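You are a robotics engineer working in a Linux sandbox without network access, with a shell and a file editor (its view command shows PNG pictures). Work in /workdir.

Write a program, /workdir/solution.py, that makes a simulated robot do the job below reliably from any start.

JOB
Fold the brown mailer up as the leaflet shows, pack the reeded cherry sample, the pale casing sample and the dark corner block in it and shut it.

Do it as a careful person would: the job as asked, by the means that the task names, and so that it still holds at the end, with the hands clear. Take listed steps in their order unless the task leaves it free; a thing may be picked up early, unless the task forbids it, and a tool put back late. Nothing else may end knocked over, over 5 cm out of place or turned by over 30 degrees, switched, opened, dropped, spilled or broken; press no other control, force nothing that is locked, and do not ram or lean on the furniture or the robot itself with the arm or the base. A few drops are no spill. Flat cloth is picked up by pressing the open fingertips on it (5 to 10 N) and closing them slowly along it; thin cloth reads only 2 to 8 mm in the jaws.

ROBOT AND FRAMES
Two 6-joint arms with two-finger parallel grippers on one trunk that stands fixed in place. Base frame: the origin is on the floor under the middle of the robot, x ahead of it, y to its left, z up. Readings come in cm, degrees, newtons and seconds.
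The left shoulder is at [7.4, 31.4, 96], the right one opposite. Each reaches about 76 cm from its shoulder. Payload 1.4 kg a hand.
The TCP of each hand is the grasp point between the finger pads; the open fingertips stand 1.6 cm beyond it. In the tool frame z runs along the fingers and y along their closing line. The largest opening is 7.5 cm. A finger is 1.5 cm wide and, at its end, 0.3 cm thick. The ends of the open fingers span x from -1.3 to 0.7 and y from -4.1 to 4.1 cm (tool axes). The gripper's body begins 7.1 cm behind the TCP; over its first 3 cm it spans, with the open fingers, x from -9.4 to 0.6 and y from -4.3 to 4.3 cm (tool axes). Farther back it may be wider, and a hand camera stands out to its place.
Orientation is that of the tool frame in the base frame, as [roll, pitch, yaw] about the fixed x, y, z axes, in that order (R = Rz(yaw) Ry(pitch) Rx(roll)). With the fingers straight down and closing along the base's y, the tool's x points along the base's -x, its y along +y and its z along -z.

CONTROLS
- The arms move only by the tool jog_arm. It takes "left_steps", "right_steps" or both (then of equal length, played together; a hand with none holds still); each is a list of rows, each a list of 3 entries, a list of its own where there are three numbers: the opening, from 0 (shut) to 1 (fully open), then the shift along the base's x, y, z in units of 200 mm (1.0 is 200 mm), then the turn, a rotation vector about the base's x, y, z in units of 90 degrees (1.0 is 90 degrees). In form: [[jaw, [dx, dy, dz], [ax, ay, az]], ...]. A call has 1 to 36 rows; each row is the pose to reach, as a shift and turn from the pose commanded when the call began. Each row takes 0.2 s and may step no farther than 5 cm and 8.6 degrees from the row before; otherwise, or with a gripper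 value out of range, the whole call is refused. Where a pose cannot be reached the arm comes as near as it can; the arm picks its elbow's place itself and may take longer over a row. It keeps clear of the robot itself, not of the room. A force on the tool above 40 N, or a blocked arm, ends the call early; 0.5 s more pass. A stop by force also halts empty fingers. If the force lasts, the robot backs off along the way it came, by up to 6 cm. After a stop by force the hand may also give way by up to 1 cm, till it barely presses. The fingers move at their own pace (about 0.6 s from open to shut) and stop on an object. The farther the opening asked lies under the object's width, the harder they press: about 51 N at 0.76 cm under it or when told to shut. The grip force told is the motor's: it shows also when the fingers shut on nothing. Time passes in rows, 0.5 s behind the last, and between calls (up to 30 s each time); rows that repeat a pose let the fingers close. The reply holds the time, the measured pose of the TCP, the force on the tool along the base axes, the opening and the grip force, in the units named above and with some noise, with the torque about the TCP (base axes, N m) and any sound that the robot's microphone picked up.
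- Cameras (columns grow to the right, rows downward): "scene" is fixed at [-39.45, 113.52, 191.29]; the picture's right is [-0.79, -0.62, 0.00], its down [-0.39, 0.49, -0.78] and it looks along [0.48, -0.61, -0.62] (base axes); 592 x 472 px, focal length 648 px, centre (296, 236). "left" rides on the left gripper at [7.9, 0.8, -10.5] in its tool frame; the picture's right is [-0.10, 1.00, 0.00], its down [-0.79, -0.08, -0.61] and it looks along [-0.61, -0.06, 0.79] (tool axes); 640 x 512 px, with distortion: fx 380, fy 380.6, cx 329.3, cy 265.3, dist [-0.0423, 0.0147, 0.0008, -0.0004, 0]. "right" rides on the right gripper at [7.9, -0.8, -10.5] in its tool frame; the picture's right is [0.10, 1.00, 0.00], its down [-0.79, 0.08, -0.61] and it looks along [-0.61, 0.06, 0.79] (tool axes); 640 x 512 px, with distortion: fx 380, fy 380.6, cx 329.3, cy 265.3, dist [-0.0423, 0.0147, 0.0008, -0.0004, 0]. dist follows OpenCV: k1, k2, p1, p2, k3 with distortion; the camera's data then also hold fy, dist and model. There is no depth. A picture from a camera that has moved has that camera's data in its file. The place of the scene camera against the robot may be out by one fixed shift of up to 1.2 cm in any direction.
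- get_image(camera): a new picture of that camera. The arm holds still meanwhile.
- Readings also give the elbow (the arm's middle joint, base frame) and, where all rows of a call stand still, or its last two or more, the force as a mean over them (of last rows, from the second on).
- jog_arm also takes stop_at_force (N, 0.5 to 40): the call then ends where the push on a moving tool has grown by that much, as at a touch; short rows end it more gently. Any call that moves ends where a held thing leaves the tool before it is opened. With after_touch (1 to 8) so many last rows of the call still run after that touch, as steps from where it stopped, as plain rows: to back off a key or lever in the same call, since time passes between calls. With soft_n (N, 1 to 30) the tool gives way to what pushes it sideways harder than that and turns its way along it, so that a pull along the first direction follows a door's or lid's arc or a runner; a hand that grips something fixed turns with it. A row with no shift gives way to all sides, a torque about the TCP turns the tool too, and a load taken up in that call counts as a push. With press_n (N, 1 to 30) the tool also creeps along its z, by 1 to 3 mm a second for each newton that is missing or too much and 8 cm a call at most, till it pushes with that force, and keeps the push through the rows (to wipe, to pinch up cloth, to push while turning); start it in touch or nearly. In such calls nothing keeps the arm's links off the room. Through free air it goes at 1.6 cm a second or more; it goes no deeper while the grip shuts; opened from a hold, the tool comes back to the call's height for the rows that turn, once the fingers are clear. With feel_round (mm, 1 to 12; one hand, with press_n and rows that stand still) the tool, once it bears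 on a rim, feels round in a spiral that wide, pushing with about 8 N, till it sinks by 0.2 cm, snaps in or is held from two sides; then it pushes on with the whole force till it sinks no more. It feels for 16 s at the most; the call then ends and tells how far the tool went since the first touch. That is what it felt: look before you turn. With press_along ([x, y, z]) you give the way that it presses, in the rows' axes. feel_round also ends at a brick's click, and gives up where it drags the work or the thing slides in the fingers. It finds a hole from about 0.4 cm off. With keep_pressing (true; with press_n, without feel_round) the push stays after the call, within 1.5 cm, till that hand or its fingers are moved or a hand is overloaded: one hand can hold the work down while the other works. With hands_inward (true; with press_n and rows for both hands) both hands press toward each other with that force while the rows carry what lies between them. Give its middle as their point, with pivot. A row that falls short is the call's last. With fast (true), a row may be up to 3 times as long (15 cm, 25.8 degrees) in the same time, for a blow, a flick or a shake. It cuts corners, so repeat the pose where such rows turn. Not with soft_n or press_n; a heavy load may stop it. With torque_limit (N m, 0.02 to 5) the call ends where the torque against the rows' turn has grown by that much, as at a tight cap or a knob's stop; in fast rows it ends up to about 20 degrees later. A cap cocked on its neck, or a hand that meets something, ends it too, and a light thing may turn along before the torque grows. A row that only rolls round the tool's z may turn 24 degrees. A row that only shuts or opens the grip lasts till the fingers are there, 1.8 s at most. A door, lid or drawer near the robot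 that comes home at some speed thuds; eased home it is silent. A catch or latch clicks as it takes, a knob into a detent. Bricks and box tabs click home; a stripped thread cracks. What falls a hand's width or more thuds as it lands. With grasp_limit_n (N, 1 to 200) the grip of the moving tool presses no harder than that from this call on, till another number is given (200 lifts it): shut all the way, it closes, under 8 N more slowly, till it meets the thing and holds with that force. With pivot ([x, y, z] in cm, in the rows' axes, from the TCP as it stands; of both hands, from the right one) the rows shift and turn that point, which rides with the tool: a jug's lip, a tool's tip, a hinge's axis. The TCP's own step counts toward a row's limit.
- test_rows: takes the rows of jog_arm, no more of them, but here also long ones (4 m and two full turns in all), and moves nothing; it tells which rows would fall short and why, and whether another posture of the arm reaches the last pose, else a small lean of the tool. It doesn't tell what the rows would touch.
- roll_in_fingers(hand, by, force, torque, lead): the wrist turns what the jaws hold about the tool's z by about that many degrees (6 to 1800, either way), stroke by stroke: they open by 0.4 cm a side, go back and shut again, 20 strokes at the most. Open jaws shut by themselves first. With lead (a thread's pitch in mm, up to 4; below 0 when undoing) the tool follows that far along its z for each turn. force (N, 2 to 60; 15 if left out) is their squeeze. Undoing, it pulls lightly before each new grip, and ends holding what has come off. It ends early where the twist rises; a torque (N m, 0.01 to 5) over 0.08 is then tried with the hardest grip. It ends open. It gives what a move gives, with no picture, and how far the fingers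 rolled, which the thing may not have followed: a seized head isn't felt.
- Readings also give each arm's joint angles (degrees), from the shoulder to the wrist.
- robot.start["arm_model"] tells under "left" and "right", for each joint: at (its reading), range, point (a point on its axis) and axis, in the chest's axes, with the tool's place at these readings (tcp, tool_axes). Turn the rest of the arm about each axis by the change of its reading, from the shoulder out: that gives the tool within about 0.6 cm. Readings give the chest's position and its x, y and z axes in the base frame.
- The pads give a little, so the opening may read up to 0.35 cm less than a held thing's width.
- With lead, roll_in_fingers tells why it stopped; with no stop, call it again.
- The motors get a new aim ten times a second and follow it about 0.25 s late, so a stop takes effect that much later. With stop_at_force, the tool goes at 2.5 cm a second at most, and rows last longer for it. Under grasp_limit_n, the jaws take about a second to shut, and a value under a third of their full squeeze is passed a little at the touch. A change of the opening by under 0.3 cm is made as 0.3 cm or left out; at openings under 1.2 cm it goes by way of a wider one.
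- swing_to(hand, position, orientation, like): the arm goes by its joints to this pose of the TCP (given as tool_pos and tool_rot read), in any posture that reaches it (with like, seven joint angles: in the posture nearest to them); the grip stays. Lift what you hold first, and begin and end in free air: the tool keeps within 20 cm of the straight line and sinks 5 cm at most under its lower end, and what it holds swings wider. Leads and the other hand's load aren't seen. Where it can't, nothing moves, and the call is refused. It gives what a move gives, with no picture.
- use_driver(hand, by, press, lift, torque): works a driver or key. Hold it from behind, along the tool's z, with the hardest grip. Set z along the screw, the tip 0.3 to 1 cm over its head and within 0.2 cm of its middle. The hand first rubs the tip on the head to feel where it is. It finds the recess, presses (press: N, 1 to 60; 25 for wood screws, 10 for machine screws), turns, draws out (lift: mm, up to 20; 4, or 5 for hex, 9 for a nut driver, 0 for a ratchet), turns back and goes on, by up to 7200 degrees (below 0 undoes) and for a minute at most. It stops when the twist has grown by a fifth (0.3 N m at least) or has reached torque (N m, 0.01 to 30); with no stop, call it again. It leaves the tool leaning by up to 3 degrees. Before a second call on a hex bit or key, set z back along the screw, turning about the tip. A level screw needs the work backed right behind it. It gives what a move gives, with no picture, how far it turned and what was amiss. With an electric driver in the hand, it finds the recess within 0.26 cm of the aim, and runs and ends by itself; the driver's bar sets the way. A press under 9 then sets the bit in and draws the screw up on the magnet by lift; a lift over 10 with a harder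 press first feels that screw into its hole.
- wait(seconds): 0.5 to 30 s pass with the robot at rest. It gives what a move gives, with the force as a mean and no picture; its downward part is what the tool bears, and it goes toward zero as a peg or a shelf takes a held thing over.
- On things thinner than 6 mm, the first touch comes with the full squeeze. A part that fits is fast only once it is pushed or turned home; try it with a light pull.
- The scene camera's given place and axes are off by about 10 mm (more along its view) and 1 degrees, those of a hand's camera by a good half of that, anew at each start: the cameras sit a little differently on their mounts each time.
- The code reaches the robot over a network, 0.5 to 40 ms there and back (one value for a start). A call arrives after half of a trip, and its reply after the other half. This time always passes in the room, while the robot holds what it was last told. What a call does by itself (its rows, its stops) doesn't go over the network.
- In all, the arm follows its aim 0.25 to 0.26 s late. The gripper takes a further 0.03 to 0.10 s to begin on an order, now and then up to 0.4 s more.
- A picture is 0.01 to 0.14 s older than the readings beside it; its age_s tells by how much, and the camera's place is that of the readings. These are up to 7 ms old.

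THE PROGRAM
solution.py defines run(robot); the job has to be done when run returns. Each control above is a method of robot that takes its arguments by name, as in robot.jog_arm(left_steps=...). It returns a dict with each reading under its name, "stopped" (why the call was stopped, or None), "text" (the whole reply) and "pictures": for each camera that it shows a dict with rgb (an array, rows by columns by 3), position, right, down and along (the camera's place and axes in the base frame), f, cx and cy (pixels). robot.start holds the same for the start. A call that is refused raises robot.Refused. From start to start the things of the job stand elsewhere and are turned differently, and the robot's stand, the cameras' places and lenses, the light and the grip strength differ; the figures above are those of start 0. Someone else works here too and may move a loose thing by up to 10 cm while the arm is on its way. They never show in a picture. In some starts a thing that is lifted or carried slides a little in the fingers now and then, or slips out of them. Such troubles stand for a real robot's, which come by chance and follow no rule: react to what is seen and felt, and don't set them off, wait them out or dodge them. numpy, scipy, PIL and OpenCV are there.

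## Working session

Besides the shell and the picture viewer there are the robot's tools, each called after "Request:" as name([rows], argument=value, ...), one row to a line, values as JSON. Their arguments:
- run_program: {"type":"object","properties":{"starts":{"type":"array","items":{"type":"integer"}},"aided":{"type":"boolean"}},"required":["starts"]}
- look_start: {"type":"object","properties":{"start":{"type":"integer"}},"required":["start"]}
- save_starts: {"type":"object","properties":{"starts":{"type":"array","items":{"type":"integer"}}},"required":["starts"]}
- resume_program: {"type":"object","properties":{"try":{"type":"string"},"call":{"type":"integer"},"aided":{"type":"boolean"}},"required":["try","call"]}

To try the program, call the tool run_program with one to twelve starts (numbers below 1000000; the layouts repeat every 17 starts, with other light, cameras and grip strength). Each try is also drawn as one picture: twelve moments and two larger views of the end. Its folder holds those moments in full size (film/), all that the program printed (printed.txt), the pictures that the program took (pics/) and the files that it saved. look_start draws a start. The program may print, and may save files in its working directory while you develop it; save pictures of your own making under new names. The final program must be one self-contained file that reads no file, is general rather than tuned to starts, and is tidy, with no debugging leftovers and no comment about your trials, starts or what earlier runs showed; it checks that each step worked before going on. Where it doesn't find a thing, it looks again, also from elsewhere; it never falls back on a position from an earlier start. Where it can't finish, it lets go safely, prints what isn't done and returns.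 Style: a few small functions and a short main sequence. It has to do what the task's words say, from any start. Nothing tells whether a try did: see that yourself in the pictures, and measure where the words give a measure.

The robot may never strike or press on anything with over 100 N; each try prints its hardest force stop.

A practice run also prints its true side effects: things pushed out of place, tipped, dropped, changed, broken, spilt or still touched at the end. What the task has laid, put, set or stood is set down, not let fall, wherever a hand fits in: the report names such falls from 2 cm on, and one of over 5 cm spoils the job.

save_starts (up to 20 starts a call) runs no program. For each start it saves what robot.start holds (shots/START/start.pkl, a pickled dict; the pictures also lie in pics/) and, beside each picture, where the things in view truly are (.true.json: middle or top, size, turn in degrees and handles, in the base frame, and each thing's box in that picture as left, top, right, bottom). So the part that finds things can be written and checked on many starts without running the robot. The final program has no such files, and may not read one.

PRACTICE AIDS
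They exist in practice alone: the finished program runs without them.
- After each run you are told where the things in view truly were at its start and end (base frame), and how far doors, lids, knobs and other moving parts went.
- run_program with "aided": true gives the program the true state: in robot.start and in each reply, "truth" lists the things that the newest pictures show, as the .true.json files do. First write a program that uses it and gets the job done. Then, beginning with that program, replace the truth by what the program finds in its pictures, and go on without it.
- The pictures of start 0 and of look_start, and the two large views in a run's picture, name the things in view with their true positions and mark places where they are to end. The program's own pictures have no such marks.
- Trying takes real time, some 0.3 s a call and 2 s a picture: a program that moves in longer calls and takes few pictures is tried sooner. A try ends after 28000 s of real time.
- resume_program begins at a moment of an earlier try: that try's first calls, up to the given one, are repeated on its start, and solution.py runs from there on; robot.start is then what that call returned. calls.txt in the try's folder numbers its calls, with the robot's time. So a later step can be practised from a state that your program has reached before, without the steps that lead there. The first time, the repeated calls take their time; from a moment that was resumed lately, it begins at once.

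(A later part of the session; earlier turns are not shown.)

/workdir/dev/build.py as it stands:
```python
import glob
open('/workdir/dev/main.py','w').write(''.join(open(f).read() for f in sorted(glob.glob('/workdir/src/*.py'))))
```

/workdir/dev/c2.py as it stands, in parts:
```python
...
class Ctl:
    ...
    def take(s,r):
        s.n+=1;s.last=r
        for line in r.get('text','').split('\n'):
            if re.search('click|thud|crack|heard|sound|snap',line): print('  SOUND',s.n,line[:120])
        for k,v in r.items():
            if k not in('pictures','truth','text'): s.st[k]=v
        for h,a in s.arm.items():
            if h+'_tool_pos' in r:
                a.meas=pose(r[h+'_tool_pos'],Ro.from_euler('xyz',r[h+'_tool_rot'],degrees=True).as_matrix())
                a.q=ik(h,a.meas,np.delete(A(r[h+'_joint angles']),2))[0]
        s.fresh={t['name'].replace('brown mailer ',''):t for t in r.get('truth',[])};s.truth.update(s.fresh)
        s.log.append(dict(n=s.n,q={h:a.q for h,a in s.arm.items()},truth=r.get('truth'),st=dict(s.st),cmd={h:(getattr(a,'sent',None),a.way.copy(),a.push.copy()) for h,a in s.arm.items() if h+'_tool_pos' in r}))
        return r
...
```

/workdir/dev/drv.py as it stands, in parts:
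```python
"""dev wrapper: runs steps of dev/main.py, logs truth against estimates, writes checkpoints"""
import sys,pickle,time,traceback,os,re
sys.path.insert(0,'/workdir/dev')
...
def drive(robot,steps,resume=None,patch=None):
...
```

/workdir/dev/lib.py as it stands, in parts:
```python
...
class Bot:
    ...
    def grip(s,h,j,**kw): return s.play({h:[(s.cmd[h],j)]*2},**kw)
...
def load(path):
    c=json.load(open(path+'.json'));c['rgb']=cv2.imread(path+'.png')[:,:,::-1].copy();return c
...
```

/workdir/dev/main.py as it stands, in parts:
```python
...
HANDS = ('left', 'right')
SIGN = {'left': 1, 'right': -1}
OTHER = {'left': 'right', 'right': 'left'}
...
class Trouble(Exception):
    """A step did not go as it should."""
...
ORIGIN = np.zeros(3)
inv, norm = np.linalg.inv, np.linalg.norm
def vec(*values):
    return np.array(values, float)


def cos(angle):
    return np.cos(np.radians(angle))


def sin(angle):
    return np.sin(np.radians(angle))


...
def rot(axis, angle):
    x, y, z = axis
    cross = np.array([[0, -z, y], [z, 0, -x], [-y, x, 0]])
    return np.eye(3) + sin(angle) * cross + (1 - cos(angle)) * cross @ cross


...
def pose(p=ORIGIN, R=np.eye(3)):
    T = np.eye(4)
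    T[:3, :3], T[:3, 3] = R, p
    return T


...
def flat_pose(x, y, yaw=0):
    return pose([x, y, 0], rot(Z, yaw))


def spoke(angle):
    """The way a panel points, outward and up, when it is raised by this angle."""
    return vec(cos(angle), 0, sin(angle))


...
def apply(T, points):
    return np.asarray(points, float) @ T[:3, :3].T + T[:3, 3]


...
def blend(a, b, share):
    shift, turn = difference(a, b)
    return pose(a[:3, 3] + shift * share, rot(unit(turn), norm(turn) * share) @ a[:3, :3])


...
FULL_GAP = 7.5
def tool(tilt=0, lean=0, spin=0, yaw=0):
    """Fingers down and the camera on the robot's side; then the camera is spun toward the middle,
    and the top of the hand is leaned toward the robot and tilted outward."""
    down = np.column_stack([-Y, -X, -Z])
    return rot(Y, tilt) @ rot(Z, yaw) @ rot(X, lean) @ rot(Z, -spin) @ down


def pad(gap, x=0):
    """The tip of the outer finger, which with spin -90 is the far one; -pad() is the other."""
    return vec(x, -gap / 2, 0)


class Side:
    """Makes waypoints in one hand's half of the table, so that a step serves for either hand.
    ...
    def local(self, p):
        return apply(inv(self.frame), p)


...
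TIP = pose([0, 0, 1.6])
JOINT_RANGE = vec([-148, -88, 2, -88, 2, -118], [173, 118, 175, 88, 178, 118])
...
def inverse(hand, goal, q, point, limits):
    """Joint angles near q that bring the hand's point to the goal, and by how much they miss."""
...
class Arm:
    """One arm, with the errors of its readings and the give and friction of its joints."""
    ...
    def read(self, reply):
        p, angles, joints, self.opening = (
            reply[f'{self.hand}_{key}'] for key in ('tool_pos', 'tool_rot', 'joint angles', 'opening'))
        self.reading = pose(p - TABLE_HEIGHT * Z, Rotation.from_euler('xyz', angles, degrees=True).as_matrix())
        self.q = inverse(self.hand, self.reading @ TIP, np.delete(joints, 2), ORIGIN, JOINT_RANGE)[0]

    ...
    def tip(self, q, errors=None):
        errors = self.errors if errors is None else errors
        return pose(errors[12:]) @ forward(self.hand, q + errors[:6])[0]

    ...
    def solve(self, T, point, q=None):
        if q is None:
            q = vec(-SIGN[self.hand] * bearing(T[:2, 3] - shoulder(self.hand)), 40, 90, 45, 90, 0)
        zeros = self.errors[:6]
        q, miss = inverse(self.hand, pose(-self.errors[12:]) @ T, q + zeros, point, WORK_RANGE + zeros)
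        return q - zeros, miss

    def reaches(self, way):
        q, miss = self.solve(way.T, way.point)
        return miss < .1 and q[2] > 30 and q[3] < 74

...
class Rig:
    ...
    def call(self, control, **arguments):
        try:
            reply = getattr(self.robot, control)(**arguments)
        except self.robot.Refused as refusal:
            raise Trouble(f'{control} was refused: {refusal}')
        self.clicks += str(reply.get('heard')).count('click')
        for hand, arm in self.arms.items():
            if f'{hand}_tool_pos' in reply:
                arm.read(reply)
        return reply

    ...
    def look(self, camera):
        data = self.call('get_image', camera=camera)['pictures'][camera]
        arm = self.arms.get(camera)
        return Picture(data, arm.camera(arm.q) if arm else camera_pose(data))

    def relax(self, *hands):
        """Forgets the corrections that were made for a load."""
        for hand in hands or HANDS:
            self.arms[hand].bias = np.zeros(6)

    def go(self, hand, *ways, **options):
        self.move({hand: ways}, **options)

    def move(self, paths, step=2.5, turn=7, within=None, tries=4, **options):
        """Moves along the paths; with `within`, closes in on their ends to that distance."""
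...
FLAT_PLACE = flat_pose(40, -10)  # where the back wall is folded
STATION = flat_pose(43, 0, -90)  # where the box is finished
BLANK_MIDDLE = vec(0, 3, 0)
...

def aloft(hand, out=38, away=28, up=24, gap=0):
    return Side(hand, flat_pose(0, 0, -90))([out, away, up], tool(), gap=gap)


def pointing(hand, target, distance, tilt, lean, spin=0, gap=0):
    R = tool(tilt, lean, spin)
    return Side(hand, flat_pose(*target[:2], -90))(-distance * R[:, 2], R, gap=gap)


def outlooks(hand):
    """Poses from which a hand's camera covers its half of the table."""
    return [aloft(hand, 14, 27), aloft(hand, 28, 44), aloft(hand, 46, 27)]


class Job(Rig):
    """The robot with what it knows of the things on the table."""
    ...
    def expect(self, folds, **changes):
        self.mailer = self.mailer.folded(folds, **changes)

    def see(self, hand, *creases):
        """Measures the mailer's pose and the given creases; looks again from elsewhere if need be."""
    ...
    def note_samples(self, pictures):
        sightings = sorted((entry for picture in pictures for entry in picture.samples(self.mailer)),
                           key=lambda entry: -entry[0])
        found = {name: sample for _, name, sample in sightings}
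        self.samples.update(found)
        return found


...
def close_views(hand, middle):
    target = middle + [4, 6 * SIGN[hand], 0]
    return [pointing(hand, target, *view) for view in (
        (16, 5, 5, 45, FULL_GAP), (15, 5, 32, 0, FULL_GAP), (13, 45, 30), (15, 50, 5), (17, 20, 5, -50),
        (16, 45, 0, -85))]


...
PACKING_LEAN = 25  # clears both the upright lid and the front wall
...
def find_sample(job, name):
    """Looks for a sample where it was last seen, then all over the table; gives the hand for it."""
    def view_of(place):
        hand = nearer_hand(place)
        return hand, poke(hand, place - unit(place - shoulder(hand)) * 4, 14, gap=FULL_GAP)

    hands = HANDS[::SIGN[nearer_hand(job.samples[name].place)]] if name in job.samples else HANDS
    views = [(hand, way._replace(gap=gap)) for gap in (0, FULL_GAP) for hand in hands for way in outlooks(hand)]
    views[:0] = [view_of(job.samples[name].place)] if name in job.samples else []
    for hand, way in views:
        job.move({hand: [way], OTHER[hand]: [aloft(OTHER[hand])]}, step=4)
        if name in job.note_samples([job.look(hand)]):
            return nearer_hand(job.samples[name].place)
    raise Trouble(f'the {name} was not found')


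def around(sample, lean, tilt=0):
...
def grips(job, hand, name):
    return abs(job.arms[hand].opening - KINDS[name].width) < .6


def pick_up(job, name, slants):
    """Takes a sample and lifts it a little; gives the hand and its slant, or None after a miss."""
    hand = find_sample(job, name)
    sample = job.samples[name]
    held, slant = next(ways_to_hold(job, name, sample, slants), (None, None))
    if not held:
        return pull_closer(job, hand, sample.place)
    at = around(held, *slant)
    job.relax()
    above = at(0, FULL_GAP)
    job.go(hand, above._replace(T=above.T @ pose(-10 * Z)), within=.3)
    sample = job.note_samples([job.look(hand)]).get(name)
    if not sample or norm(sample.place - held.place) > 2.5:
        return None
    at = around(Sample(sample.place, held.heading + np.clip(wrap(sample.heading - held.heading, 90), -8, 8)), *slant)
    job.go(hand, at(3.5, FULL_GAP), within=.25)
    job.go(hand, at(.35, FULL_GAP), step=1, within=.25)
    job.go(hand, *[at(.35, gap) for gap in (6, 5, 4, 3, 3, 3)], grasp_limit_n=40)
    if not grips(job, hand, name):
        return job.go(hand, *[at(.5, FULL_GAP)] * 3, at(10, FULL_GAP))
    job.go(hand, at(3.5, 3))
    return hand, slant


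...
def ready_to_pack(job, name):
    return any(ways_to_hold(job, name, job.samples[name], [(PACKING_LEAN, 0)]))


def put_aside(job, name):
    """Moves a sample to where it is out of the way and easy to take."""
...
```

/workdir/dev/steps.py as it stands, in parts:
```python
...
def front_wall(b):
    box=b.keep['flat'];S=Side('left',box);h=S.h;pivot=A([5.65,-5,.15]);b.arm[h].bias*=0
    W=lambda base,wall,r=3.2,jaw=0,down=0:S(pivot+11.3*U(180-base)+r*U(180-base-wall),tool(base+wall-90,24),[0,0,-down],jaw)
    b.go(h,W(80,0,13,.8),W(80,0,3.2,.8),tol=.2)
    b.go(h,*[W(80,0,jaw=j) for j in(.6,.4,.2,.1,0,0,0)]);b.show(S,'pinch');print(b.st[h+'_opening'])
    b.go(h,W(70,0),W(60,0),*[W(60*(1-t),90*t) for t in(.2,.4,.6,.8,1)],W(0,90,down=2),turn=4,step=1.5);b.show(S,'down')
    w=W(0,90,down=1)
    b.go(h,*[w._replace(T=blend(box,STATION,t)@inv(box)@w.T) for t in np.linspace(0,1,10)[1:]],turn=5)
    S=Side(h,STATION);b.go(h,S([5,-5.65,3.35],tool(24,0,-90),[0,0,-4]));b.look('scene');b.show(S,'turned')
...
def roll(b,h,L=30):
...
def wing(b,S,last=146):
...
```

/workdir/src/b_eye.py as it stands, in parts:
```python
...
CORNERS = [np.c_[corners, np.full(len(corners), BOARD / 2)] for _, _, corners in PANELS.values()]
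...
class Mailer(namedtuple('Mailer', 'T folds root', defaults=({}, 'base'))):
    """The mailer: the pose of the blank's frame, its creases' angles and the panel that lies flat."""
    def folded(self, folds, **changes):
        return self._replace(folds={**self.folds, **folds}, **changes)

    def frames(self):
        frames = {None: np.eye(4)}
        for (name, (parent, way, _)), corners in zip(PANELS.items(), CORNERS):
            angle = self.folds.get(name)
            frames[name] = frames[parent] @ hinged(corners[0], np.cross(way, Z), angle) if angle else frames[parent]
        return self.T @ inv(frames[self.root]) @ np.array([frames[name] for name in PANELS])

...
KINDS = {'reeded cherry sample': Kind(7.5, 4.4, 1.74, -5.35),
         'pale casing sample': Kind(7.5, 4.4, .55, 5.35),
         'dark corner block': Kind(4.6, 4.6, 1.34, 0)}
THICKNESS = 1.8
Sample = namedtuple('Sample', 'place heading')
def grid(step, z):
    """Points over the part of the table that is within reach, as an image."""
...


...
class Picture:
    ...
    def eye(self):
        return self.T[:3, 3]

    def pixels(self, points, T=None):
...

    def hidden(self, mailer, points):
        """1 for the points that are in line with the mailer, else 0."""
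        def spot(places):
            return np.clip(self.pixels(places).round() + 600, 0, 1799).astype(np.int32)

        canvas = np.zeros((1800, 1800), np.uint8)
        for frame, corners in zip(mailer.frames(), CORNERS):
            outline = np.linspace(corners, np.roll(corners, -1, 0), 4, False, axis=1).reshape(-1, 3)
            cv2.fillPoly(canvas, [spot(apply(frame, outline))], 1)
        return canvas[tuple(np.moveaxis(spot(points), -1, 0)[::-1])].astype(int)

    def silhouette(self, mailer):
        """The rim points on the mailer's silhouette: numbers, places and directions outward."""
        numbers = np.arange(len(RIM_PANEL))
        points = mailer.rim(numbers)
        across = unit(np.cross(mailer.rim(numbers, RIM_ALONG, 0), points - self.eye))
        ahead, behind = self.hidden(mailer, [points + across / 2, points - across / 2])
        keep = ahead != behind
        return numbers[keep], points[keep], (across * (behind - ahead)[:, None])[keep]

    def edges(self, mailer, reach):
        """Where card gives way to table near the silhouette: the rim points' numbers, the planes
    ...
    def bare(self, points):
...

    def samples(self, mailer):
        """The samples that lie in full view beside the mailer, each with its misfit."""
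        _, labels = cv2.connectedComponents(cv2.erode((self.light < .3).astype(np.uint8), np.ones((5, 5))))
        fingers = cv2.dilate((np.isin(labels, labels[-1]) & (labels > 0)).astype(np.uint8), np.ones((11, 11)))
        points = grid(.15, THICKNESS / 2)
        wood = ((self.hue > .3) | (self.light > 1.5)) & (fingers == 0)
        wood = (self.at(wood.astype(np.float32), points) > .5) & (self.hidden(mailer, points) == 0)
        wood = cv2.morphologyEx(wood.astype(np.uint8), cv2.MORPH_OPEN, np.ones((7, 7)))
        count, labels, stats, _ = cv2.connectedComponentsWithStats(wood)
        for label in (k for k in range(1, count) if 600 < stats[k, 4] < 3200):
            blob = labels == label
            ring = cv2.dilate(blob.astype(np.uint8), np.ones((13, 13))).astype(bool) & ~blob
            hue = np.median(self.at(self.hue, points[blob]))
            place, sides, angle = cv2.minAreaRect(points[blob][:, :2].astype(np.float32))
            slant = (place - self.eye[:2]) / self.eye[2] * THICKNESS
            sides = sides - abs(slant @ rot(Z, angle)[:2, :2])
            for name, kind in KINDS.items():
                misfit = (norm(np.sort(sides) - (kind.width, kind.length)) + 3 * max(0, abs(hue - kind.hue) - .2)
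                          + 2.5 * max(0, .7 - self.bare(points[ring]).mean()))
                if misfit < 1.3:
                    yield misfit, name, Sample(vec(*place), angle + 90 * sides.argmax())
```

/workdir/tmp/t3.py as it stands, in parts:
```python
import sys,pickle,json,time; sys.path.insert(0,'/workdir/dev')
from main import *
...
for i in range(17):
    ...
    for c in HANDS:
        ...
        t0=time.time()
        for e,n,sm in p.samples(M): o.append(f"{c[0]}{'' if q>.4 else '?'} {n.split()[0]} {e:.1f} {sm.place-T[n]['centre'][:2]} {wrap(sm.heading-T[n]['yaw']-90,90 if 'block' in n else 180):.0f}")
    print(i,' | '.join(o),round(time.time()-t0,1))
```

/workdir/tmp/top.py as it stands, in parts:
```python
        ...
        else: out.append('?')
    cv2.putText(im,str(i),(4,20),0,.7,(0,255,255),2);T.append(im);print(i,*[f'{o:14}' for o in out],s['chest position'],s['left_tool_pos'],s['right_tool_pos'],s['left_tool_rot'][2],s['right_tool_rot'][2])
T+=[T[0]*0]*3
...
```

View /workdir/tmp/m.png

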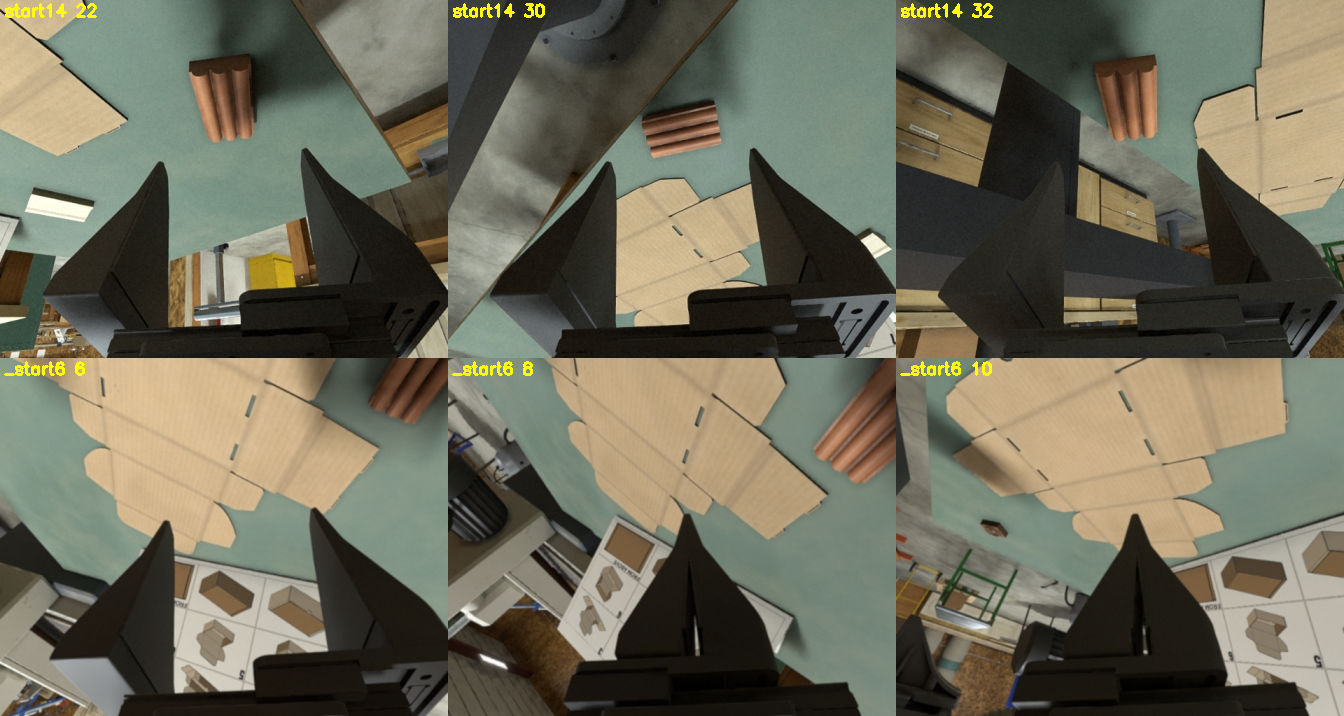

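```bash
cd /workdir && python - <<'E'
s=open('src/b_eye.py').read()
i=s.index("    def samples(self, mailer):")
s=s[:i]+'''    def blobs(self, mask, z):
        """The mask's patches of about a sample's size, on the plane z: their points and those round them."""
        points = grid(.15, z)
        image = (self.at(mask.astype(np.float32), points) > .5).astype(np.uint8)
        image = cv2.morphologyEx(cv2.medianBlur(image, 5), cv2.MORPH_OPEN, np.ones((7, 7)))
        count, labels, stats, _ = cv2.connectedComponentsWithStats(image)
        for blob in (labels == k for k in range(1, count) if 600 < stats[k, 4] < 3200):
            yield points[blob], points[cv2.dilate(blob.astype(np.uint8), np.ones((13, 13))) > blob]

    def samples(self):
        """The samples that lie in full view on the table, each with its misfit."""
        _, labels = cv2.connectedComponents(cv2.erode((self.light < .3).astype(np.uint8), np.ones((5, 5))))
        clear = cv2.dilate((np.isin(labels, labels[-1]) & (labels > 0)).astype(np.uint8), np.ones((11, 11))) == 0
        bright = (self.light > 1.4) & (self.hue < .75)
        for mask, lowest, doubt in ((self.hue > .3) | bright, 0, 0), (self.hue > 1.15, .3, .3), (bright, 1.2, .4):
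            for inside, ring in self.blobs(mask & clear, (lowest + THICKNESS) / 2):
                hue, table = np.median(self.at(self.hue, inside)), self.bare(ring).mean()
                place, sides, angle = cv2.minAreaRect(inside[:, :2].astype(np.float32))
                slant = (place - self.eye[:2]) / self.eye[2] * (THICKNESS - lowest)
                sides = sides - abs(slant @ rot(Z, angle)[:2, :2])
                for name, kind in KINDS.items():
                    misfit = (doubt + norm(np.sort(sides) - (kind.width, kind.length))
                              + 3 * max(0, abs(hue - kind.hue) - .2) + 4 * max(0, .45 - table))
                    if misfit < 1.5:
                        yield misfit, name, Sample(vec(*place), angle + 90 * sides.argmax())
'''
s=s.replace('''    def hidden(self, mailer, points):
        """1 for the points that are in line with the mailer, else 0."""
        def spot(places):
            return np.clip(self.pixels(places).round() + 600, 0, 1799).astype(np.int32)

        canvas = np.zeros((1800, 1800), np.uint8)
        for frame, corners in zip(mailer.frames(), CORNERS):
            outline = np.linspace(corners, np.roll(corners, -1, 0), 4, False, axis=1).reshape(-1, 3)
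            cv2.fillPoly(canvas, [spot(apply(frame, outline))], 1)
        return canvas[tuple(np.moveaxis(spot(points), -1, 0)[::-1])].astype(int)

    def silhouette(self, mailer):
        """The rim points on the mailer's silhouette: numbers, places and directions outward."""
''','''    def silhouette(self, mailer):
        """The rim points on the mailer's silhouette: numbers, places and directions outward."""
        def spot(places):
            return np.clip(self.pixels(places).round() + 600, 0, 1799).astype(np.int32)

        canvas = np.zeros((1800, 1800), np.uint8)
        for frame, corners in zip(mailer.frames(), CORNERS):
            outline = np.linspace(corners, np.roll(corners, -1, 0), 4, False, axis=1).reshape(-1, 3)
            cv2.fillPoly(canvas, [spot(apply(frame, outline))], 1)
''')
s=s.replace("ahead, behind = self.hidden(mailer, [points + across / 2, points - across / 2])","ahead, behind = (canvas[tuple(spot(points + s * across).T[::-1])].astype(int) for s in (.5, -.5))")
open('src/b_eye.py','w').write(s)
s=open('src/c_setup.py').read()
s=s.replace("picture.samples(self.mailer)","picture.samples()")
s=s.replace("""    sample = job.note_samples([job.look(hand)]).get(name)
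    if not sample or norm(sample.place - held.place) > 2.5:
        return None
""","""    job.note_samples([job.look(hand)])
    sample = job.samples[name]
    if norm(sample.place - held.place) > 2.5:
        return None
""")
s=s.replace(", grasp_limit_n=40)",")")
s=s.replace("""def aloft(hand, out=38, away=28, up=24, gap=0):
    return Side(hand, flat_pose(0, 0, -90))([out, away, up], tool(), gap=gap)""","""def aloft(hand, out=38, away=28, lean=0):
    return Side(hand, flat_pose(0, 0, -90))([out, away, 23], tool(0, lean))""")
s=s.replace("aloft(hand, 28, 44), aloft","aloft(hand, 28, 46, 8), aloft")
open('src/c_setup.py','w').write(s)
s=open('src/a_core.py').read()
s=s.replace("return miss < .1 and q[2] > 30 and q[3] < 74","return miss < .1 and q[2] > 33")
open('src/a_core.py','w').write(s)
E
sed -i 's/p.samples(M)/p.samples()/' tmp/t3.py
cat > src/d_fold.py <<'E'


# ---------------------------------------------------------------- the back and front walls

HALF_DEPTH = 5.65  # from the base's middle to the creases of these walls
SET_TIME = 9  # how long a crease is held so that it keeps its fold


def across(angle):
    """The way a panel's edge moves while it is raised through this angle."""
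    return spoke(angle + 90)


def pinches_card(job, hand):
    return .1 < job.arms[hand].opening < .5


def lift_edge(job):
    """Raises the front wall's edge by friction with one finger and slips the other finger under it."""
    side, arm, gap, half = job.side('right'), job.arms['right'], 6.75, 3.5

    def at(out, z, tilt=0, lean=-5, yaw=7, inward=0, down=0):
        return side([11.95 + out, half - 2, z], tool(tilt, lean, 90, yaw), vec(-inward, 0, -down), gap,
                    vec(.54, half, 0))

    def arc(z, *slant, inward=7):
        return at(np.sqrt(17.6 ** 2 - z * z) - 17.6, z, *slant, inward=inward)

    job.relax('right')
    job.go('right', at(4, 10), at(2.5, 5), at(1, 1))
    job.go('right', at(1, -.4, down=.5), step=.3)
    floor = side.local(arm.place())[2] - .25
    job.go('right', *[at(0, floor, inward=force, down=.5) for force in (4, 8, 8)], step=.2)
    job.go('right', at(0, floor, inward=7, down=.5), at(0, .7, inward=7), step=.15)
    job.go('right', arc(1.5), arc(2.24, 12, 12), arc(3.2, 29, 21, 5), arc(3.2, 29, 21, -8, inward=2.8), step=.3, turn=4)
    picture = job.look('right')
    flat, raised = (picture.fit(job.mailer.folded({'back': angle}, root='back'), ('back', 'front'), (), (.7, .4))[1]
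                    for angle in (0, 10))
    if flat > raised:
        job.go('right', at(1, 6, 10, 10))
        return False
    point = vec(.54, -half, -2.2)
    place = side.local(apply(arm.tip(arm.goal), point))
    job.go('right', side(place + .5 * Z, tool(29, 21, 90, -13), gap=gap, point=point),
           side(place + Z, tool(22, 33, 90, -10), gap=gap, point=point), turn=5)
    job.go('right', side([9.45, -2, 2.6], tool(55), gap=5.25, point=pad(5.25)), step=.5, turn=5)
    return True


def pinch_base(job):
    """With a finger under the front wall, reaches in over it and pinches the base."""
    side, crease = job.side('right'), vec(-HALF_DEPTH, -4, .15)
    job.go('right', *[side(crease + 17.6 * spoke(angle) + (4 - angle / 6) * Y, tool(54, angle - 10), gap=5.25,
                           point=pad(5.25) - 2.4 * Z) for angle in (18, 26, 34)])
    job.go('right', *[side(crease + 10.3 * spoke(33), tool(56, 24), gap=gap, point=pad(gap))
                      for gap in (5.25, 3.75, 3, 2.25, 1.5, .75, .3, 0, 0, 0)], step=1)
    return pinches_card(job, 'right')


def take_base(job):
    """The left hand holds the blank down till the right one has its base between the fingers."""
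    def holding(out, z, down=0, tilt=55):
        return job.side('left')([out, 0, z], tool(tilt), -down * Z)

    job.relax()
    job.move({'left': [holding(12, 8), holding(8.5, 1.2)],
              'right': [pointing('right', job.mailer.T[:, 3] - 9 * vec(0, 1, 0, 0), 18, 15, 5)]})
    job.go('left', holding(8.5, .1, 2), holding(8.5, .1, 14), step=.4)
    for _ in range(6):
        job.see('right')
        if any(lift_edge(job) for _ in range(2)) and pinch_base(job):
            return job.go('left', holding(8.5, .3), holding(12, 3.5), holding(32, 10, tilt=30), aloft('left'))
        job.go('right', pointing('right', job.mailer.T[:, 3] - 9 * vec(0, 1, 0, 0), 18, 15, 5, gap=FULL_GAP))
    raise Trouble('the blank could not be lifted')


def at_crease(hand, y):
    """A hand's side of the back crease, once the blank has been slid to bring that to y."""
    return Side(hand, flat_pose(FLAT_PLACE[0, 3], y))


def on_base(y, angle, push=ORIGIN, gap=0, radius=10.3):
    return at_crease('right', y)(vec(0, -4, .15) + radius * spoke(angle), tool(90 - angle, 24), push, gap)


def flip_base(job, y):
    """Turns the base over against the table, which folds the back crease as far as the ears allow."""
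    def at(crease, angle, down=0):
        way = on_base(crease, angle, -down * Z)
        return way._replace(T=way.T @ pose(4.93 * Z), point=4.93 * Z)

    job.go('right', at(-24, 33), *[at(-24, angle, 3) for angle in range(40, 131, 5)], at(-24, 135, 5))
    job.wait(6)
    job.go('right', *[at(-24, angle, 2) for angle in range(130, 69, -10)], at(-20, 70), at(y, 70),
           *[at(y, angle, 1) for angle in (60, 45, 35, 25)], within=.2)


def overfold_back(job, y):
    """A left fingertip folds the back wall far enough that it will stand upright."""
    side, crease, base = at_crease('left', y), vec(0, -3.5, .15), 25

    def at(wall, force=0):
        return side(crease + 5.2 * spoke(wall - base) - .2 * across(wall - base),
                    tool(np.interp(wall, [80, 150], [60, 45]), 20), force * across(wall - base))

    def beside(out, z, tilt):
        return side(crease + [out, 0, z], tool(tilt, 20))

    job.relax('left')
    job.go('left', beside(24, 8, 50), beside(12, 3.5, 60), at(70), within=.3)
    for walls in (80, 90, 100), (110, 120, 130), (138, 145), (151, 156), (160,):
        stages = [(wall, np.interp(wall, [70, 130, 158], [0, 10, 16])) for wall in walls]
        job.move({'left': [at(*stage) for stage in stages],
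                  'right': [on_base(y, base, .3 * force * across(base) - [.7 * force * sin(wall - base), 0, 2])
                            for wall, force in stages]}, step=.5, within=.3, tries=2)
    job.wait(12)
    job.relax()
    job.move({'left': [at(140, 7), at(120, 4), at(100), at(80), beside(14, 4, 60), beside(28, 9, 40), aloft('left')],
              'right': [on_base(y, base, vec(-inward, 0, -1)) for inward in (5, 3, 0)]})


def fold_back_wall(job):
    y = 2
    take_base(job)
    flip_base(job, y)
    overfold_back(job, y)
    if not pinches_card(job, 'right'):
        raise Trouble('the blank slipped out of the fingers')
    job.go('right', *[on_base(y, angle, -Z) for angle in (40, 55, 70, 86)], within=.2)
    job.go('right', *[on_base(y, 86, gap=gap) for gap in (2.2, 5.2, 5.2)], on_base(y, 86, gap=5.2, radius=22),
           aloft('right'))
    job.mailer = Mailer(flat_pose(FLAT_PLACE[0, 3], y - HALF_DEPTH), {'back': 78}, 'back')


def fold_front_wall(job):
    """The left hand pinches the front wall, lays the base down and turns the box to face the robot."""
    def at(back, front, radius=3.2, gap=0, down=0):
        return side(vec(HALF_DEPTH, -5, .15) + 11.3 * spoke(180 - back) + radius * spoke(180 - back - front),
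                    tool(back + front - 90, 24), -down * Z, gap)

    job.relax()
    for _ in range(3):
        job.go('left', pointing('left', apply(job.mailer.T, [2, 9, 0]), 26, 30, 12))
        back, _ = job.see('left', 'back', 'front')
        side = job.side('left')
        job.go('left', at(back, 0, 13, 6), at(back, 0, gap=6), within=.2)
        job.go('left', *[at(back, 0, gap=gap) for gap in (4.5, 3, 1.5, .75, 0, 0, 0)])
        if pinches_card(job, 'left'):
            break
        job.go('left', *[at(back, 0, gap=6)] * 3, at(back, 0, 13, 6))
    else:
        raise Trouble('the front wall could not be pinched')
    job.go('left', at(min(back, 70), 0), *[at(60 * (1 - t), 90 * t) for t in np.linspace(0, 1, 6)], at(0, 90, down=2),
           step=1.5, turn=4)
    way, T = at(0, 90, down=1), job.mailer.T
    job.go('left', *[way._replace(T=blend(T, STATION, t) @ inv(T) @ way.T) for t in np.linspace(.1, 1, 10)], turn=5)
    job.mailer = Mailer(STATION, {'back': 82, 'front': 90})
    job.grip = job.side('left')([5, -HALF_DEPTH, 3.35], tool(24, 0, -90), -4 * Z)
    job.go('left', job.grip)


# ---------------------------------------------------------------- the side walls

def overlook(job, hand, *creases):
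    """Looks at the box from the hand's side and measures it."""
    job.relax(hand)
    job.go(hand, job.side(hand)([21, -3, 18], tool(35, 15)), step=3)
    return job.see(hand, *creases)


def rocked(job, hand, angle):
    """The holding hand's waypoint that lifts the working hand's end of the box off the table."""
    edge = job.side(OTHER[hand]).frame @ pose(9.8 * X)
    return job.grip._replace(T=edge @ pose(R=rot(Y, angle)) @ inv(edge) @ job.grip.T, push=ORIGIN)


def fold_ear(job, hand, wall, last):
    """A fingertip swings the ear of the 'back' or 'front' wall inward, and on to the angle `last`."""
    side, end = job.side(hand), 1 if wall == 'back' else -1

    def at(angle, radius=4, z=None, force=0):
        if wall == 'back':
            slope, slant = 87, (45, np.interp(angle, [0, 45, 85], [10, 25, 45]))
            z = z or np.interp(angle, [30, 90], [3, 1.6])
        else:
            slope, slant, z = 90, (np.interp(angle, [45, 110], [15, 40]), 25 - max(0, angle) / 14.5), z or 3
        inside = radius * sin(angle) - .6 * cos(angle)
        return side([9.5 + radius * cos(angle) + .5 * sin(angle),
                     end * (HALF_DEPTH + z * cos(slope) - inside * sin(slope)), z * sin(slope) + inside * cos(slope)],
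                    tool(*slant), -force * vec(sin(angle), end * cos(angle), 0))

    job.go(hand, *([at(0, 14, 12), at(-20, 7, 4), at(-28)] if wall == 'back' else [at(-30, 5, 11), at(-32)]), within=.3)
    for angles in range(0, 76, 15), (90, 105), (120, last):
        job.go(hand, *[at(angle, force=min(2, angle / 30)) for angle in angles], step=1, within=.3)
    job.wait(SET_TIME)
    job.relax(hand)
    job.go(hand, at(110), at(90), at(70), at(60, 5, 10))
    job.expect({f'{hand} {wall} ear': 80})


def swing_up(job, hand, start, arc):
    """Rocks the box, slips a fingertip under its side flap and takes that up along the arc."""
    side = job.side(hand)
    job.move({OTHER[hand]: [rocked(job, hand, 8)],
              hand: [side([start[0], 0, 10], tool(45, 25)), side([start[0], 0, start[2]], tool(56, 25))]}, within=.3)
    job.go(hand, side([start[1], 0, start[2]], tool(56, 25)), step=1)
    job.move({OTHER[hand]: [rocked(job, hand, 8), rocked(job, hand, 4), job.grip], hand: arc}, step=1)


def crease_top(job, hand):
    """Pre-folds the narrow top of the side wall while the front ear still holds the outer wall down."""
    side = job.side(hand)

    def arc(angle, force=0):
        return side(vec(16.12, 0, .15) + 4.5 * spoke(angle) - .35 * across(angle),
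                    tool(55 - max(0, angle - 110) * .4, 25), force * across(angle))

    swing_up(job, hand, (27, 20.5, 1.2), [arc(angle) for angle in (20, 35, 50)])
    for angles in (70, 90, 110), (125, 140, 152):
        job.go(hand, *[arc(angle, 3) for angle in angles], step=1, within=.3)
    job.wait(SET_TIME)
    job.relax(hand)
    job.go(hand, arc(130), arc(100), arc(80), side([22, 0, 10], tool(35, 25)))
    job.expect({f'{hand} top': 80})


def straighten_back(job, hand):
    """Nudges the back wall upright from behind, by its wing."""
    side, R = job.side(hand), tool(55, 5)
    job.go(hand, side([19, 6, 14], R), side([18, 13, 14], R), side([10.5, 12, 12.5], R), side([10.5, 8, 12.5], R))
    job.go(hand, side([10.5, 4.8, 12.5], R, -1.5 * Y), step=.6, within=.3)
    job.relax(hand)
    job.go(hand, side([10.5, 7, 12.5], R), step=.4)
    job.go(hand, side([10.5, 10, 12.5], R), side([19, 10, 14], R))


def raise_outer_wall(job, hand):
    side = job.side(hand)

    def arc(angle, force=0):
        return side(vec(9.83, 0, .15) + 4.6 * spoke(angle) - .35 * across(angle), tool(58, 25), force * across(angle))

    swing_up(job, hand, (21.5, 14.8, 1), [arc(angle) for angle in (20, 32, 45)])
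    job.go(hand, *[arc(angle, angle / 15) for angle in (55, 65, 75, 83, 90)], step=.5, within=.3)
    job.wait(7)
    job.relax(hand)
    job.go(hand, arc(70), arc(45), side([17, 0, 4], tool(58, 25)), side([21, 0, 9], tool(50, 25)))
    job.expect({f'{hand} outer': 48})


def lock_inner_wall(job, hand):
    """One finger backs the outer wall while the other folds the inner wall down till its tabs click home."""
    side = job.side(hand)

    def at(place, tilt, gap, push=ORIGIN):
        return side(place + .3 * Y, tool(tilt, 28), push, gap, pad(gap))

    def outer(angle, radius, tilt, force=0):
        return at(vec(9.83, 0, .15) + radius * spoke(angle) - .15 * across(angle), tilt,
                  (6.4 - radius) / sin(tilt + angle - 90), force * (across(angle) - spoke(angle)))

    def inner(angle, radius, tilt):
        x, _, z = vec(9.13, 0, 6.44) - radius * spoke(angle) + .15 * across(angle)
        gap = (10 - x) / cos(tilt)
        return at(vec(10, 0, z - gap * sin(tilt)), tilt, gap, -2 * cos(angle) * Z)

    job.go(hand, at(vec(21, 0, 8), 58, 6), at(vec(19, 0, 6), 58, 6), at(vec(16, 0, 4.4), 58, 6), within=.3)
    job.go(hand, outer(50, 4.5, 58), step=.5)
    job.go(hand, outer(60, 4.4, 50, 1), outer(70, 4.3, 42, 2), outer(80, 4.1, 33, 2), outer(90, 3.95, 24, 3),
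           step=.4, turn=4, within=.3, tries=2)
    job.go(hand, inner(15, 4.7, 12), inner(30, 4.9, 4), inner(45, 5, 0), inner(60, 5.3, 0),
           step=.4, turn=4, within=.3, tries=2)
    clicks = job.clicks
    for gaps in (3.2, 2.8, 2.4, 2, 1.6, 1.2, .7), (1.2, .7), (1.2, .7):
        job.go(hand, *[at(vec(10, 0, 1.6), 0, gap) for gap in (*gaps, 0, 0, 0)], step=.4, turn=4)
        job.wait(3)
        job.go(hand, *[at(vec(10.3, 0, 1.6), 0, 2)] * 4)
        if job.clicks >= clicks + 2:
            return job.expect({f'{hand} {name}': 90 for name in ('outer', 'top', 'inner', 'back ear', 'front ear')})
    raise Trouble(f'the {hand} inner wall did not lock')


def fold_side(job, hand):
    back_ear, front_ear, top, outer = (f'{hand} {name}' for name in ('back ear', 'front ear', 'top', 'outer'))
    overlook(job, hand, 'back', 'front')
    fold_ear(job, hand, 'back', 138)
    overlook(job, hand, 'back', back_ear)
    crease_top(job, hand)
    overlook(job, hand, 'back', top)
    fold_ear(job, hand, 'front', 135)
    back, *_ = overlook(job, hand, 'back', 'front', back_ear, front_ear, top)
    if back < 86:
        straighten_back(job, hand)
        overlook(job, hand, 'back')
    raise_outer_wall(job, hand)
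    overlook(job, hand, 'back', outer, top)
    lock_inner_wall(job, hand)


def astride(side, gap=0, z=2.8, down=0):
    """The fingers on both faces of a finished side wall."""
    return side([9.5, .3, z], tool(0, 28), -down * Z, gap)


def fold_right_side(job):
    fold_side(job, 'right')
    side, held = job.side('right'), job.grip._replace(push=ORIGIN, gap=3.75)
    job.relax()
    job.grip = astride(side, down=4)
    job.go('right', *[astride(side, gap) for gap in (2.2, .8, 0, 0)], job.grip)
    job.go('left', held, held, held, held._replace(T=pose([0, 5, 10]) @ held.T))


def fold_left_side(job):
    fold_side(job, 'left')
    job.relax()
    job.move({hand: [astride(job.side(hand), 2.6)] * 3 + [astride(job.side(hand), 2.6, 12),
                                                          job.side(hand)([24, -6, 22], tool(10, 10))] for hand in HANDS})
E
cat > src/e_pack.py <<'E'


# ---------------------------------------------------------------- packing

def place_in_box(job, hand, name):
    """Sets the held sample down in the box and pushes it along into its slot."""
    side, slot, loose = job.side(hand), -SIGN[hand] * KINDS[name].slot, KINDS[name].width + .6
    out, swing = np.clip(slot, -3.8, 3.8), -np.sign(slot)

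    def at(x, z, gap=3, tilt=0, down=0, away=0):
        return side([x, away, z], tool(tilt, PACKING_LEAN), -down * Z, gap, vec(.54, 0, 0))

    job.go(hand, at(24, 3.5, away=-2), at(19, 10, away=-2))
    if not grips(job, hand, name):
        return False
    job.go(hand, at(out, 10), at(out, 8), within=.25)
    job.go(hand, at(out, 3), step=1, within=.2)
    job.go(hand, at(out, .55, down=2), step=.5)
    held = grips(job, hand, name)
    job.go(hand, *[at(out, .8, loose)] * 3, at(slot - .3 * swing, 1.1, loose, 15 * swing), step=.5, turn=3, within=.2)
    job.go(hand, at(out, 8, loose, 10 * swing), at(out, 13, loose), at(14, 15, loose, 15, away=-4))
    return held


def pack(job, name):
    for _ in range(6):
        taken = pick_up(job, name, [(PACKING_LEAN, 0)])
        if taken and place_in_box(job, taken[0], name):
            overlook(job, taken[0], 'back', 'lid')
            job.go(taken[0], job.side(taken[0])([9, -1, 17], tool(20, 5)))
            job.look(taken[0])
            return job.go(taken[0], aloft(taken[0]))
        find_sample(job, name)
        if not ready_to_pack(job, name):
            put_aside(job, name)
    raise Trouble(f'the {name} could not be packed')


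def pack_samples(job):
    overlook(job, 'left', 'back', 'lid')
    for name in KINDS:
        pack(job, name)


# ---------------------------------------------------------------- the lid

SLANT_IN = tool(45, 0, -90)  # reaches in from the side, with the fingers closing across the lid


def lid_end(lid, tuck=0):
    """The frame on the tuck flap's crease, with z along the flap, at these folds."""
    return pose([0, HALF_DEPTH, 6.47], rot(X, lid)) @ pose([0, 0, 10.96], rot(X, tuck))


def on_lid(side, back=0, gap=0, down=0):
    """The fingers on both faces of the upright lid, or drawn back from there."""
    return side(vec(3.5, HALF_DEPTH, 15.4) + back * spoke(45), SLANT_IN, -down * Z, gap)


def beside_lid(side):
    return side([20, 3, 25], tool(40, 5, -70), gap=5.2)


def take_lid(job, hand):
    for _ in range(3):
        overlook(job, hand, 'back', 'lid')
        side = job.side(hand)
        job.go(hand, beside_lid(side), on_lid(side, 11, 5.2), within=.3)
        job.go(hand, on_lid(side, 0, 5.2), within=.2)
        job.go(hand, *[on_lid(side, 0, gap) for gap in (3.75, 2.25, 1.1, 0, 0, 0)], on_lid(side, down=3))
        if pinches_card(job, hand):
            return side
        leave_lid(job, side)
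    raise Trouble('the lid could not be pinched')


def leave_lid(job, side):
    job.go(side.hand, on_lid(side), *[on_lid(side, 0, 4.5)] * 3, on_lid(side, 11, 4.5), beside_lid(side))


def fold_wing(job, hand, last=146):
    """A fingertip swings the lid's wing inward, far enough that it springs back to a right angle."""
    side = job.side(hand)

    def at(angle, radius=4.4, z=13, force=0):
        return side([8.7 + radius * cos(angle) + .5 * sin(angle), HALF_DEPTH - radius * sin(angle) + .6 * cos(angle), z],
                    tool(np.interp(angle, [90, 150], [50, 55]), np.interp(angle, [0, 60, 150], [5, 15, 40])),
                    -force * vec(sin(angle), cos(angle), 0))

    job.go(hand, at(0, 14, 16), at(-15, 10), at(-25), within=.3)
    for angles in range(0, 76, 15), (90, 105, 120), (135, last):
        job.go(hand, *[at(angle, force=angle / 60) for angle in angles], step=1, within=.3, tries=2)
    job.wait(SET_TIME)
    job.relax(hand)
    job.go(hand, at(130, force=1), at(110), at(90), at(70), at(50, 10))
    job.expect({f'{hand} wing': 86})


def fold_wings(job):
    for hand in 'right', 'left':
        holder = take_lid(job, OTHER[hand])
        overlook(job, hand, 'back', 'lid')
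        fold_wing(job, hand)
        overlook(job, hand, 'back', 'lid', f'{hand} wing')
        if hand == 'right':
            leave_lid(job, holder)
    job.go('right', on_lid(Side('right', STATION)), step=.5, within=.2)
    job.expect({}, T=STATION @ inv(holder.frame) @ Side('right', job.mailer.T).frame @ inv(job.mailer.T) @ job.mailer.T)


def behind_box(side, off):
    return side([7, 6.35 + off, 5], tool(50, -3))


def back_up_box(job):
    """Sets a left fingertip behind the back wall, so that the box neither slides nor tips."""
    overlook(job, 'left', 'back', 'lid')
    side = job.side('left')
    job.go('left', side([20, 8, 14], tool(45)), side([13, 8.5, 9], tool(50, -3)), behind_box(side, 1.5), within=.3)
    job.go('left', behind_box(side, .1), step=.5, within=.15)


def crease_tuck(job):
    """The right hand, which holds the lid, changes its grip to the tuck flap and pre-folds that."""
    side = job.side('right')

    def at(angle, back=0, gap=0, down=0):
        T = lid_end(np.interp(angle, [60, 107], [-1, -18]), angle)
        return side(apply(T, vec(3.5, 0, 3) + back * spoke(45)), T[:3, :3] @ SLANT_IN, -down * Z, gap)

    job.relax('right')
    job.go('right', on_lid(side), *[on_lid(side, 0, 2.25)] * 3, at(0, 0, 2.25), within=.15)
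    job.go('right', *[at(0, 0, gap) for gap in (1.1, 0, 0, 0)])
    for angles in (15, 30, 45, 60), (75, 90), (100, 107):
        job.go('right', *[at(angle, down=2) for angle in angles], step=1, turn=5, within=.3, tries=2)
    job.wait(SET_TIME)
    job.relax('right')
    job.go('right', at(100), at(85), at(70), *[at(65, 0, 3)] * 3, at(65, 7, 3), step=1.5, turn=5)
    job.go('right', side([19, -2, 25], tool(35, 15, -50), gap=3))
    job.expect({'tuck': 57})


def shut_lid(job):
    """The open fingers hold the tuck flap folded against the lid, steer it in and press the lid down."""
    side = job.side('right')

    def turned(lean):
        return rot(X, lean) @ tool(42, 0, -90)

    def on_flap(lid, tuck, gap=None, off=.2, force=0):
        place = apply(lid_end(lid, tuck), [2, off, 3.6])
        lean = np.interp(lid, [0, 68], [-6, 44]) + (110 - tuck) / 3
        gap = gap or (.2 - apply(inv(lid_end(lid)), place)[1]) / cos(lid - lean)
        return side(place, turned(lean), lid_end(lid)[:3, :3] @ [0, -force, (57 - tuck) / 20], gap, -pad(gap, -.5))

    def on_top(lid, gap=6, down=0, off=.2):
        return side(apply(lid_end(lid), [2, off, -2.46]), turned(15), -down * Z, gap, pad(gap, .5))

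    job.go('right', side([19, -2, 25], tool(35, 15, -50), gap=6), side([11, 1, 24], tool(35, 10, -90), gap=6))
    job.go('right', on_flap(0, 57, 6, 3), on_flap(0, 57, 6, 1.2), within=.3)
    job.go('right', *[on_flap(tuck / 20 - 3, tuck, 6) for tuck in (60, 75, 90, 102, 108)], step=.6, within=.25)
    job.go('right', *[on_flap(3, 108)] * 3)
    for lids in (10, 20), (30, 40), (52,), (60,), (68,):
        job.go('right', *[on_flap(lid, 110, force=1 + lid / 40) for lid in lids], step=.5, turn=3, within=.2)
    job.go('right', on_top(70, 4.5, 3), on_top(72, down=3), step=.4, turn=3, within=.3)
    job.go('right', on_top(80, down=6), on_top(90, down=10), step=.4, within=.2, tries=2)
    job.wait(8)
    job.relax('right')
    job.go('right', on_top(88, down=3), on_top(80), on_top(80, off=6))
    job.expect({'lid': 90, 'tuck': 90})


def close_box(job):
    back_up_box(job)
    crease_tuck(job)
    overlook(job, 'right', 'back', 'lid', 'tuck')
    shut_lid(job)
    side = job.side('left')
    job.go('left', behind_box(side, 1.5), side([13, 8.5, 9], tool(50, -3)))
    for hand in HANDS:
        overlook(job, hand, 'lid')
    job.move({hand: [aloft(hand)] for hand in HANDS})
E
python - <<'E'
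s=open('/workdir/src/e_pack.py').read()
s=s.replace("job.expect({}, T=STATION @ inv(holder.frame) @ Side('right', job.mailer.T).frame @ inv(job.mailer.T) @ job.mailer.T)","job.expect({}, T=STATION)")
open('/workdir/src/e_pack.py','w').write(s)
E
python dev/build.py; python tmp/t3.py | cut -c1-220 | head -8
cat > dev/dry2.py <<'E'
"""reach check of the new code against a mock that follows commands; vision is bypassed"""
import sys,os,pickle;sys.path.insert(0,'/workdir/dev');os.chdir('/workdir/tmp')
import main as M
from main import *
np.set_printoptions(precision=1,suppress=True,linewidth=250)
class Mock:
    class Refused(Exception): pass
    def __init__(s):
        s.start=pickle.load(open('/workdir/shots/16/start.pkl','rb'));A={h:Arm(h,s.start) for h in HANDS};s.T={h:A[h].reading for h in HANDS};s.q={h:A[h].q for h in HANDS};s.t=0;s.n=0
    def rep(s):
        r=dict(text='',stopped=None,heard='click, click');s.n+=1
        for h in HANDS:
            r[h+'_tool_pos']=s.T[h][:3,3]+74*Z;r[h+'_tool_rot']=Rotation.from_matrix(s.T[h][:3,:3]).as_euler('xyz',True);r[h+'_joint angles']=np.insert(s.q[h],2,0);r[h+'_opening']=.2
        return r
    def jog_arm(s,**k):
        for h in HANDS:
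            c=s.T[h]
            for j,d,w in k.get(h+'_steps',[]):
                s.T[h]=pose(c[:3,3]+vec(*d)*20,Rotation.from_rotvec(vec(*w)*90,degrees=True).as_matrix()@c[:3,:3]);s.q[h]=inverse(h,s.T[h]@TIP,s.q[h],ORIGIN,JOINT_RANGE)[0]
        s.t+=.2*len(next(iter(k.values())))+.5;return s.rep()
    def wait(s,seconds): s.t+=seconds;return s.rep()
plan=Arm.plan
def planned(a,ways,*r):
    q=a.goal
    for w in ways:
        q,m=a.solve(w.T,w.point,q)
        if m>.15 or q[2]<33: print('  near',[f.name for f in __import__('traceback').extract_stack()[-6:-2] if f.name not in('go','move','<dictcomp>')],a.hand,round(m,2),w.T[:3,3],q.round())
    return plan(a,ways,*r)
Arm.plan=planned
Job.see=lambda s,h,*c:[s.mailer.folds.get(n,0) for n in c]
class P:
    def fit(s,m,*a): return m,m.folds['back']
Job.look=lambda s,c:P();Job.note_samples=lambda s,p:s.samples;M.grips=lambda *a:True
r=Mock();job=Job(r);job.mailer=Mailer(FLAT_PLACE);job.samples=dict(zip(KINDS,[Sample(vec(57,29),0),Sample(vec(61,20),-10),Sample(vec(46,-46),-10)]))
job.move({h:[aloft(h)] for h in HANDS})
print([[job.arms[h].reaches(w) for w in close_views(h,apply(FLAT_PLACE,BLANK_MIDDLE))+outlooks(h)] for h in HANDS])
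for f in sys.argv[1:] or 'fold_back_wall fold_front_wall fold_right_side fold_left_side pack_samples fold_wings close_box'.split():
    getattr(M,f)(job);print(f,r.n,round(r.t))
E
python dev/dry2.py
```

```text
0 l pale 1.0 [-0.2  0.5] 0 | l reeded 0.8 [-0.2  0.1] 1 | r pale 1.2 [-0.7  0.6] -11 0.2
1 l reeded 0.2 [0.1 0.1] 1 | l pale 0.4 [0.  0.1] 2 | l reeded 0.6 [-0.   0.1] -1 | l pale 0.9 [0. 0.] 0 | r dark 0.2 [-0.1  0.1] 2 | r dark 1.4 [-0.2  0.1] 3 0.2
2 l? pale 0.2 [-0.6  0.7] -3 | l? pale 0.6 [-0.9  0.9] -3 | r pale 0.2 [0.1 0.4] 0 | r reeded 0.4 [-0.3  0.1] 3 | r pale 0.7 [-0.2  0. ] 1 0.2
3 l reeded 0.2 [ 0.1 -0.1] 0 | l reeded 0.7 [-0.  -0.2] 1 | r dark 1.0 [0.2 0.5] 1 0.2
4 l reeded 0.4 [-0.2 -0.2] 1 | l reeded 0.7 [-0.3 -0.2] 1 | r dark 0.2 [ 0.1 -0. ] 1 | r dark 1.4 [-0.  -0.1] 6 0.2
5 l reeded 1.1 [0.8 1.6] -23 | l pale 0.9 [-0.2  0.2] 1 | r dark 0.3 [-0.2  0. ] -1 | r reeded 0.3 [ 0.1 -0.1] 0 | r dark 1.2 [-0.4  0.2] 1 | r reeded 0.7 [-0.  -0.3] -0 0.1
6 r reeded 0.6 [ 0.1 -0.1] -1 | r reeded 0.8 [-0.1 -0.2] -0 0.2
7 l pale 0.4 [ 0.  -0.1] 1 | l reeded 0.8 [-0.1 -0. ] 0 | l pale 1.3 [-0.2 -0. ] 0 | r dark 0.3 [-0. -0.] -2 | r dark 1.4 [-0.2  0. ] 1 0.2
[[np.True_, np.True_, np.True_, np.True_, np.True_, np.True_, np.True_, np.True_, np.True_], [np.True_, np.True_, np.True_, np.True_, np.True_, np.True_, np.True_, np.True_, np.True_]]
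fold_back_wall 48 119
  near ['<module>', 'fold_front_wall'] left 0.25 [35.  -3.1 23.9] [ 55.  39.  49.  84. 116.  50.]
  near ['<module>', 'fold_front_wall'] left 0.6 [35.  -5.2 12.7] [ 60.  59.  43.  84. 126.  54.]
  near ['<module>', 'fold_front_wall'] left 0.31 [35.  -6.9 11.5] [ 60.  62.  38.  84. 123.  55.]
fold_front_wall 58 138
  near ['fold_right_side', 'fold_side', 'straighten_back'] right 0.01 [ 56. -18.  14.] [-3. 73. 25. 78. 35.  1.]
fold_right_side 163 307
  near ['fold_left_side', 'fold_side', 'straighten_back'] left 0.01 [56. 18. 14.] [-3. 73. 25. 78. 35.  1.]
fold_left_side 267 476
pack_samples 385 624
fold_wings 451 725
  near ['<module>', 'close_box', 'crease_tuck'] right 0.3 [49.  -3.5 16.9] [ 32.  37. 142. -84.  77. -90.]
close_box 525 837
```

```bash
cd /workdir && cat >> dev/drv.py <<'E'
TRACE='lift_edge pinch_base flip_base overfold_back fold_ear crease_top straighten_back raise_outer_wall lock_inner_wall place_in_box take_lid fold_wing crease_tuck shut_lid'.split()
def steps(first=None,last=None):
    S=[(n,getattr(M,n)) for n in 'survey make_room fold_back_wall fold_front_wall fold_right_side fold_left_side pack_samples fold_wings close_box'.split()];N=[n for n,_ in S]
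    return S[N.index(first) if first else 0:N.index(last)+1 if last else None]
E
cat > solution.py <<'E'
import sys; sys.path.insert(0,'/workdir/dev')
from drv import *
def run(robot): drive(robot,steps())
E
```

```text
(no output)
```

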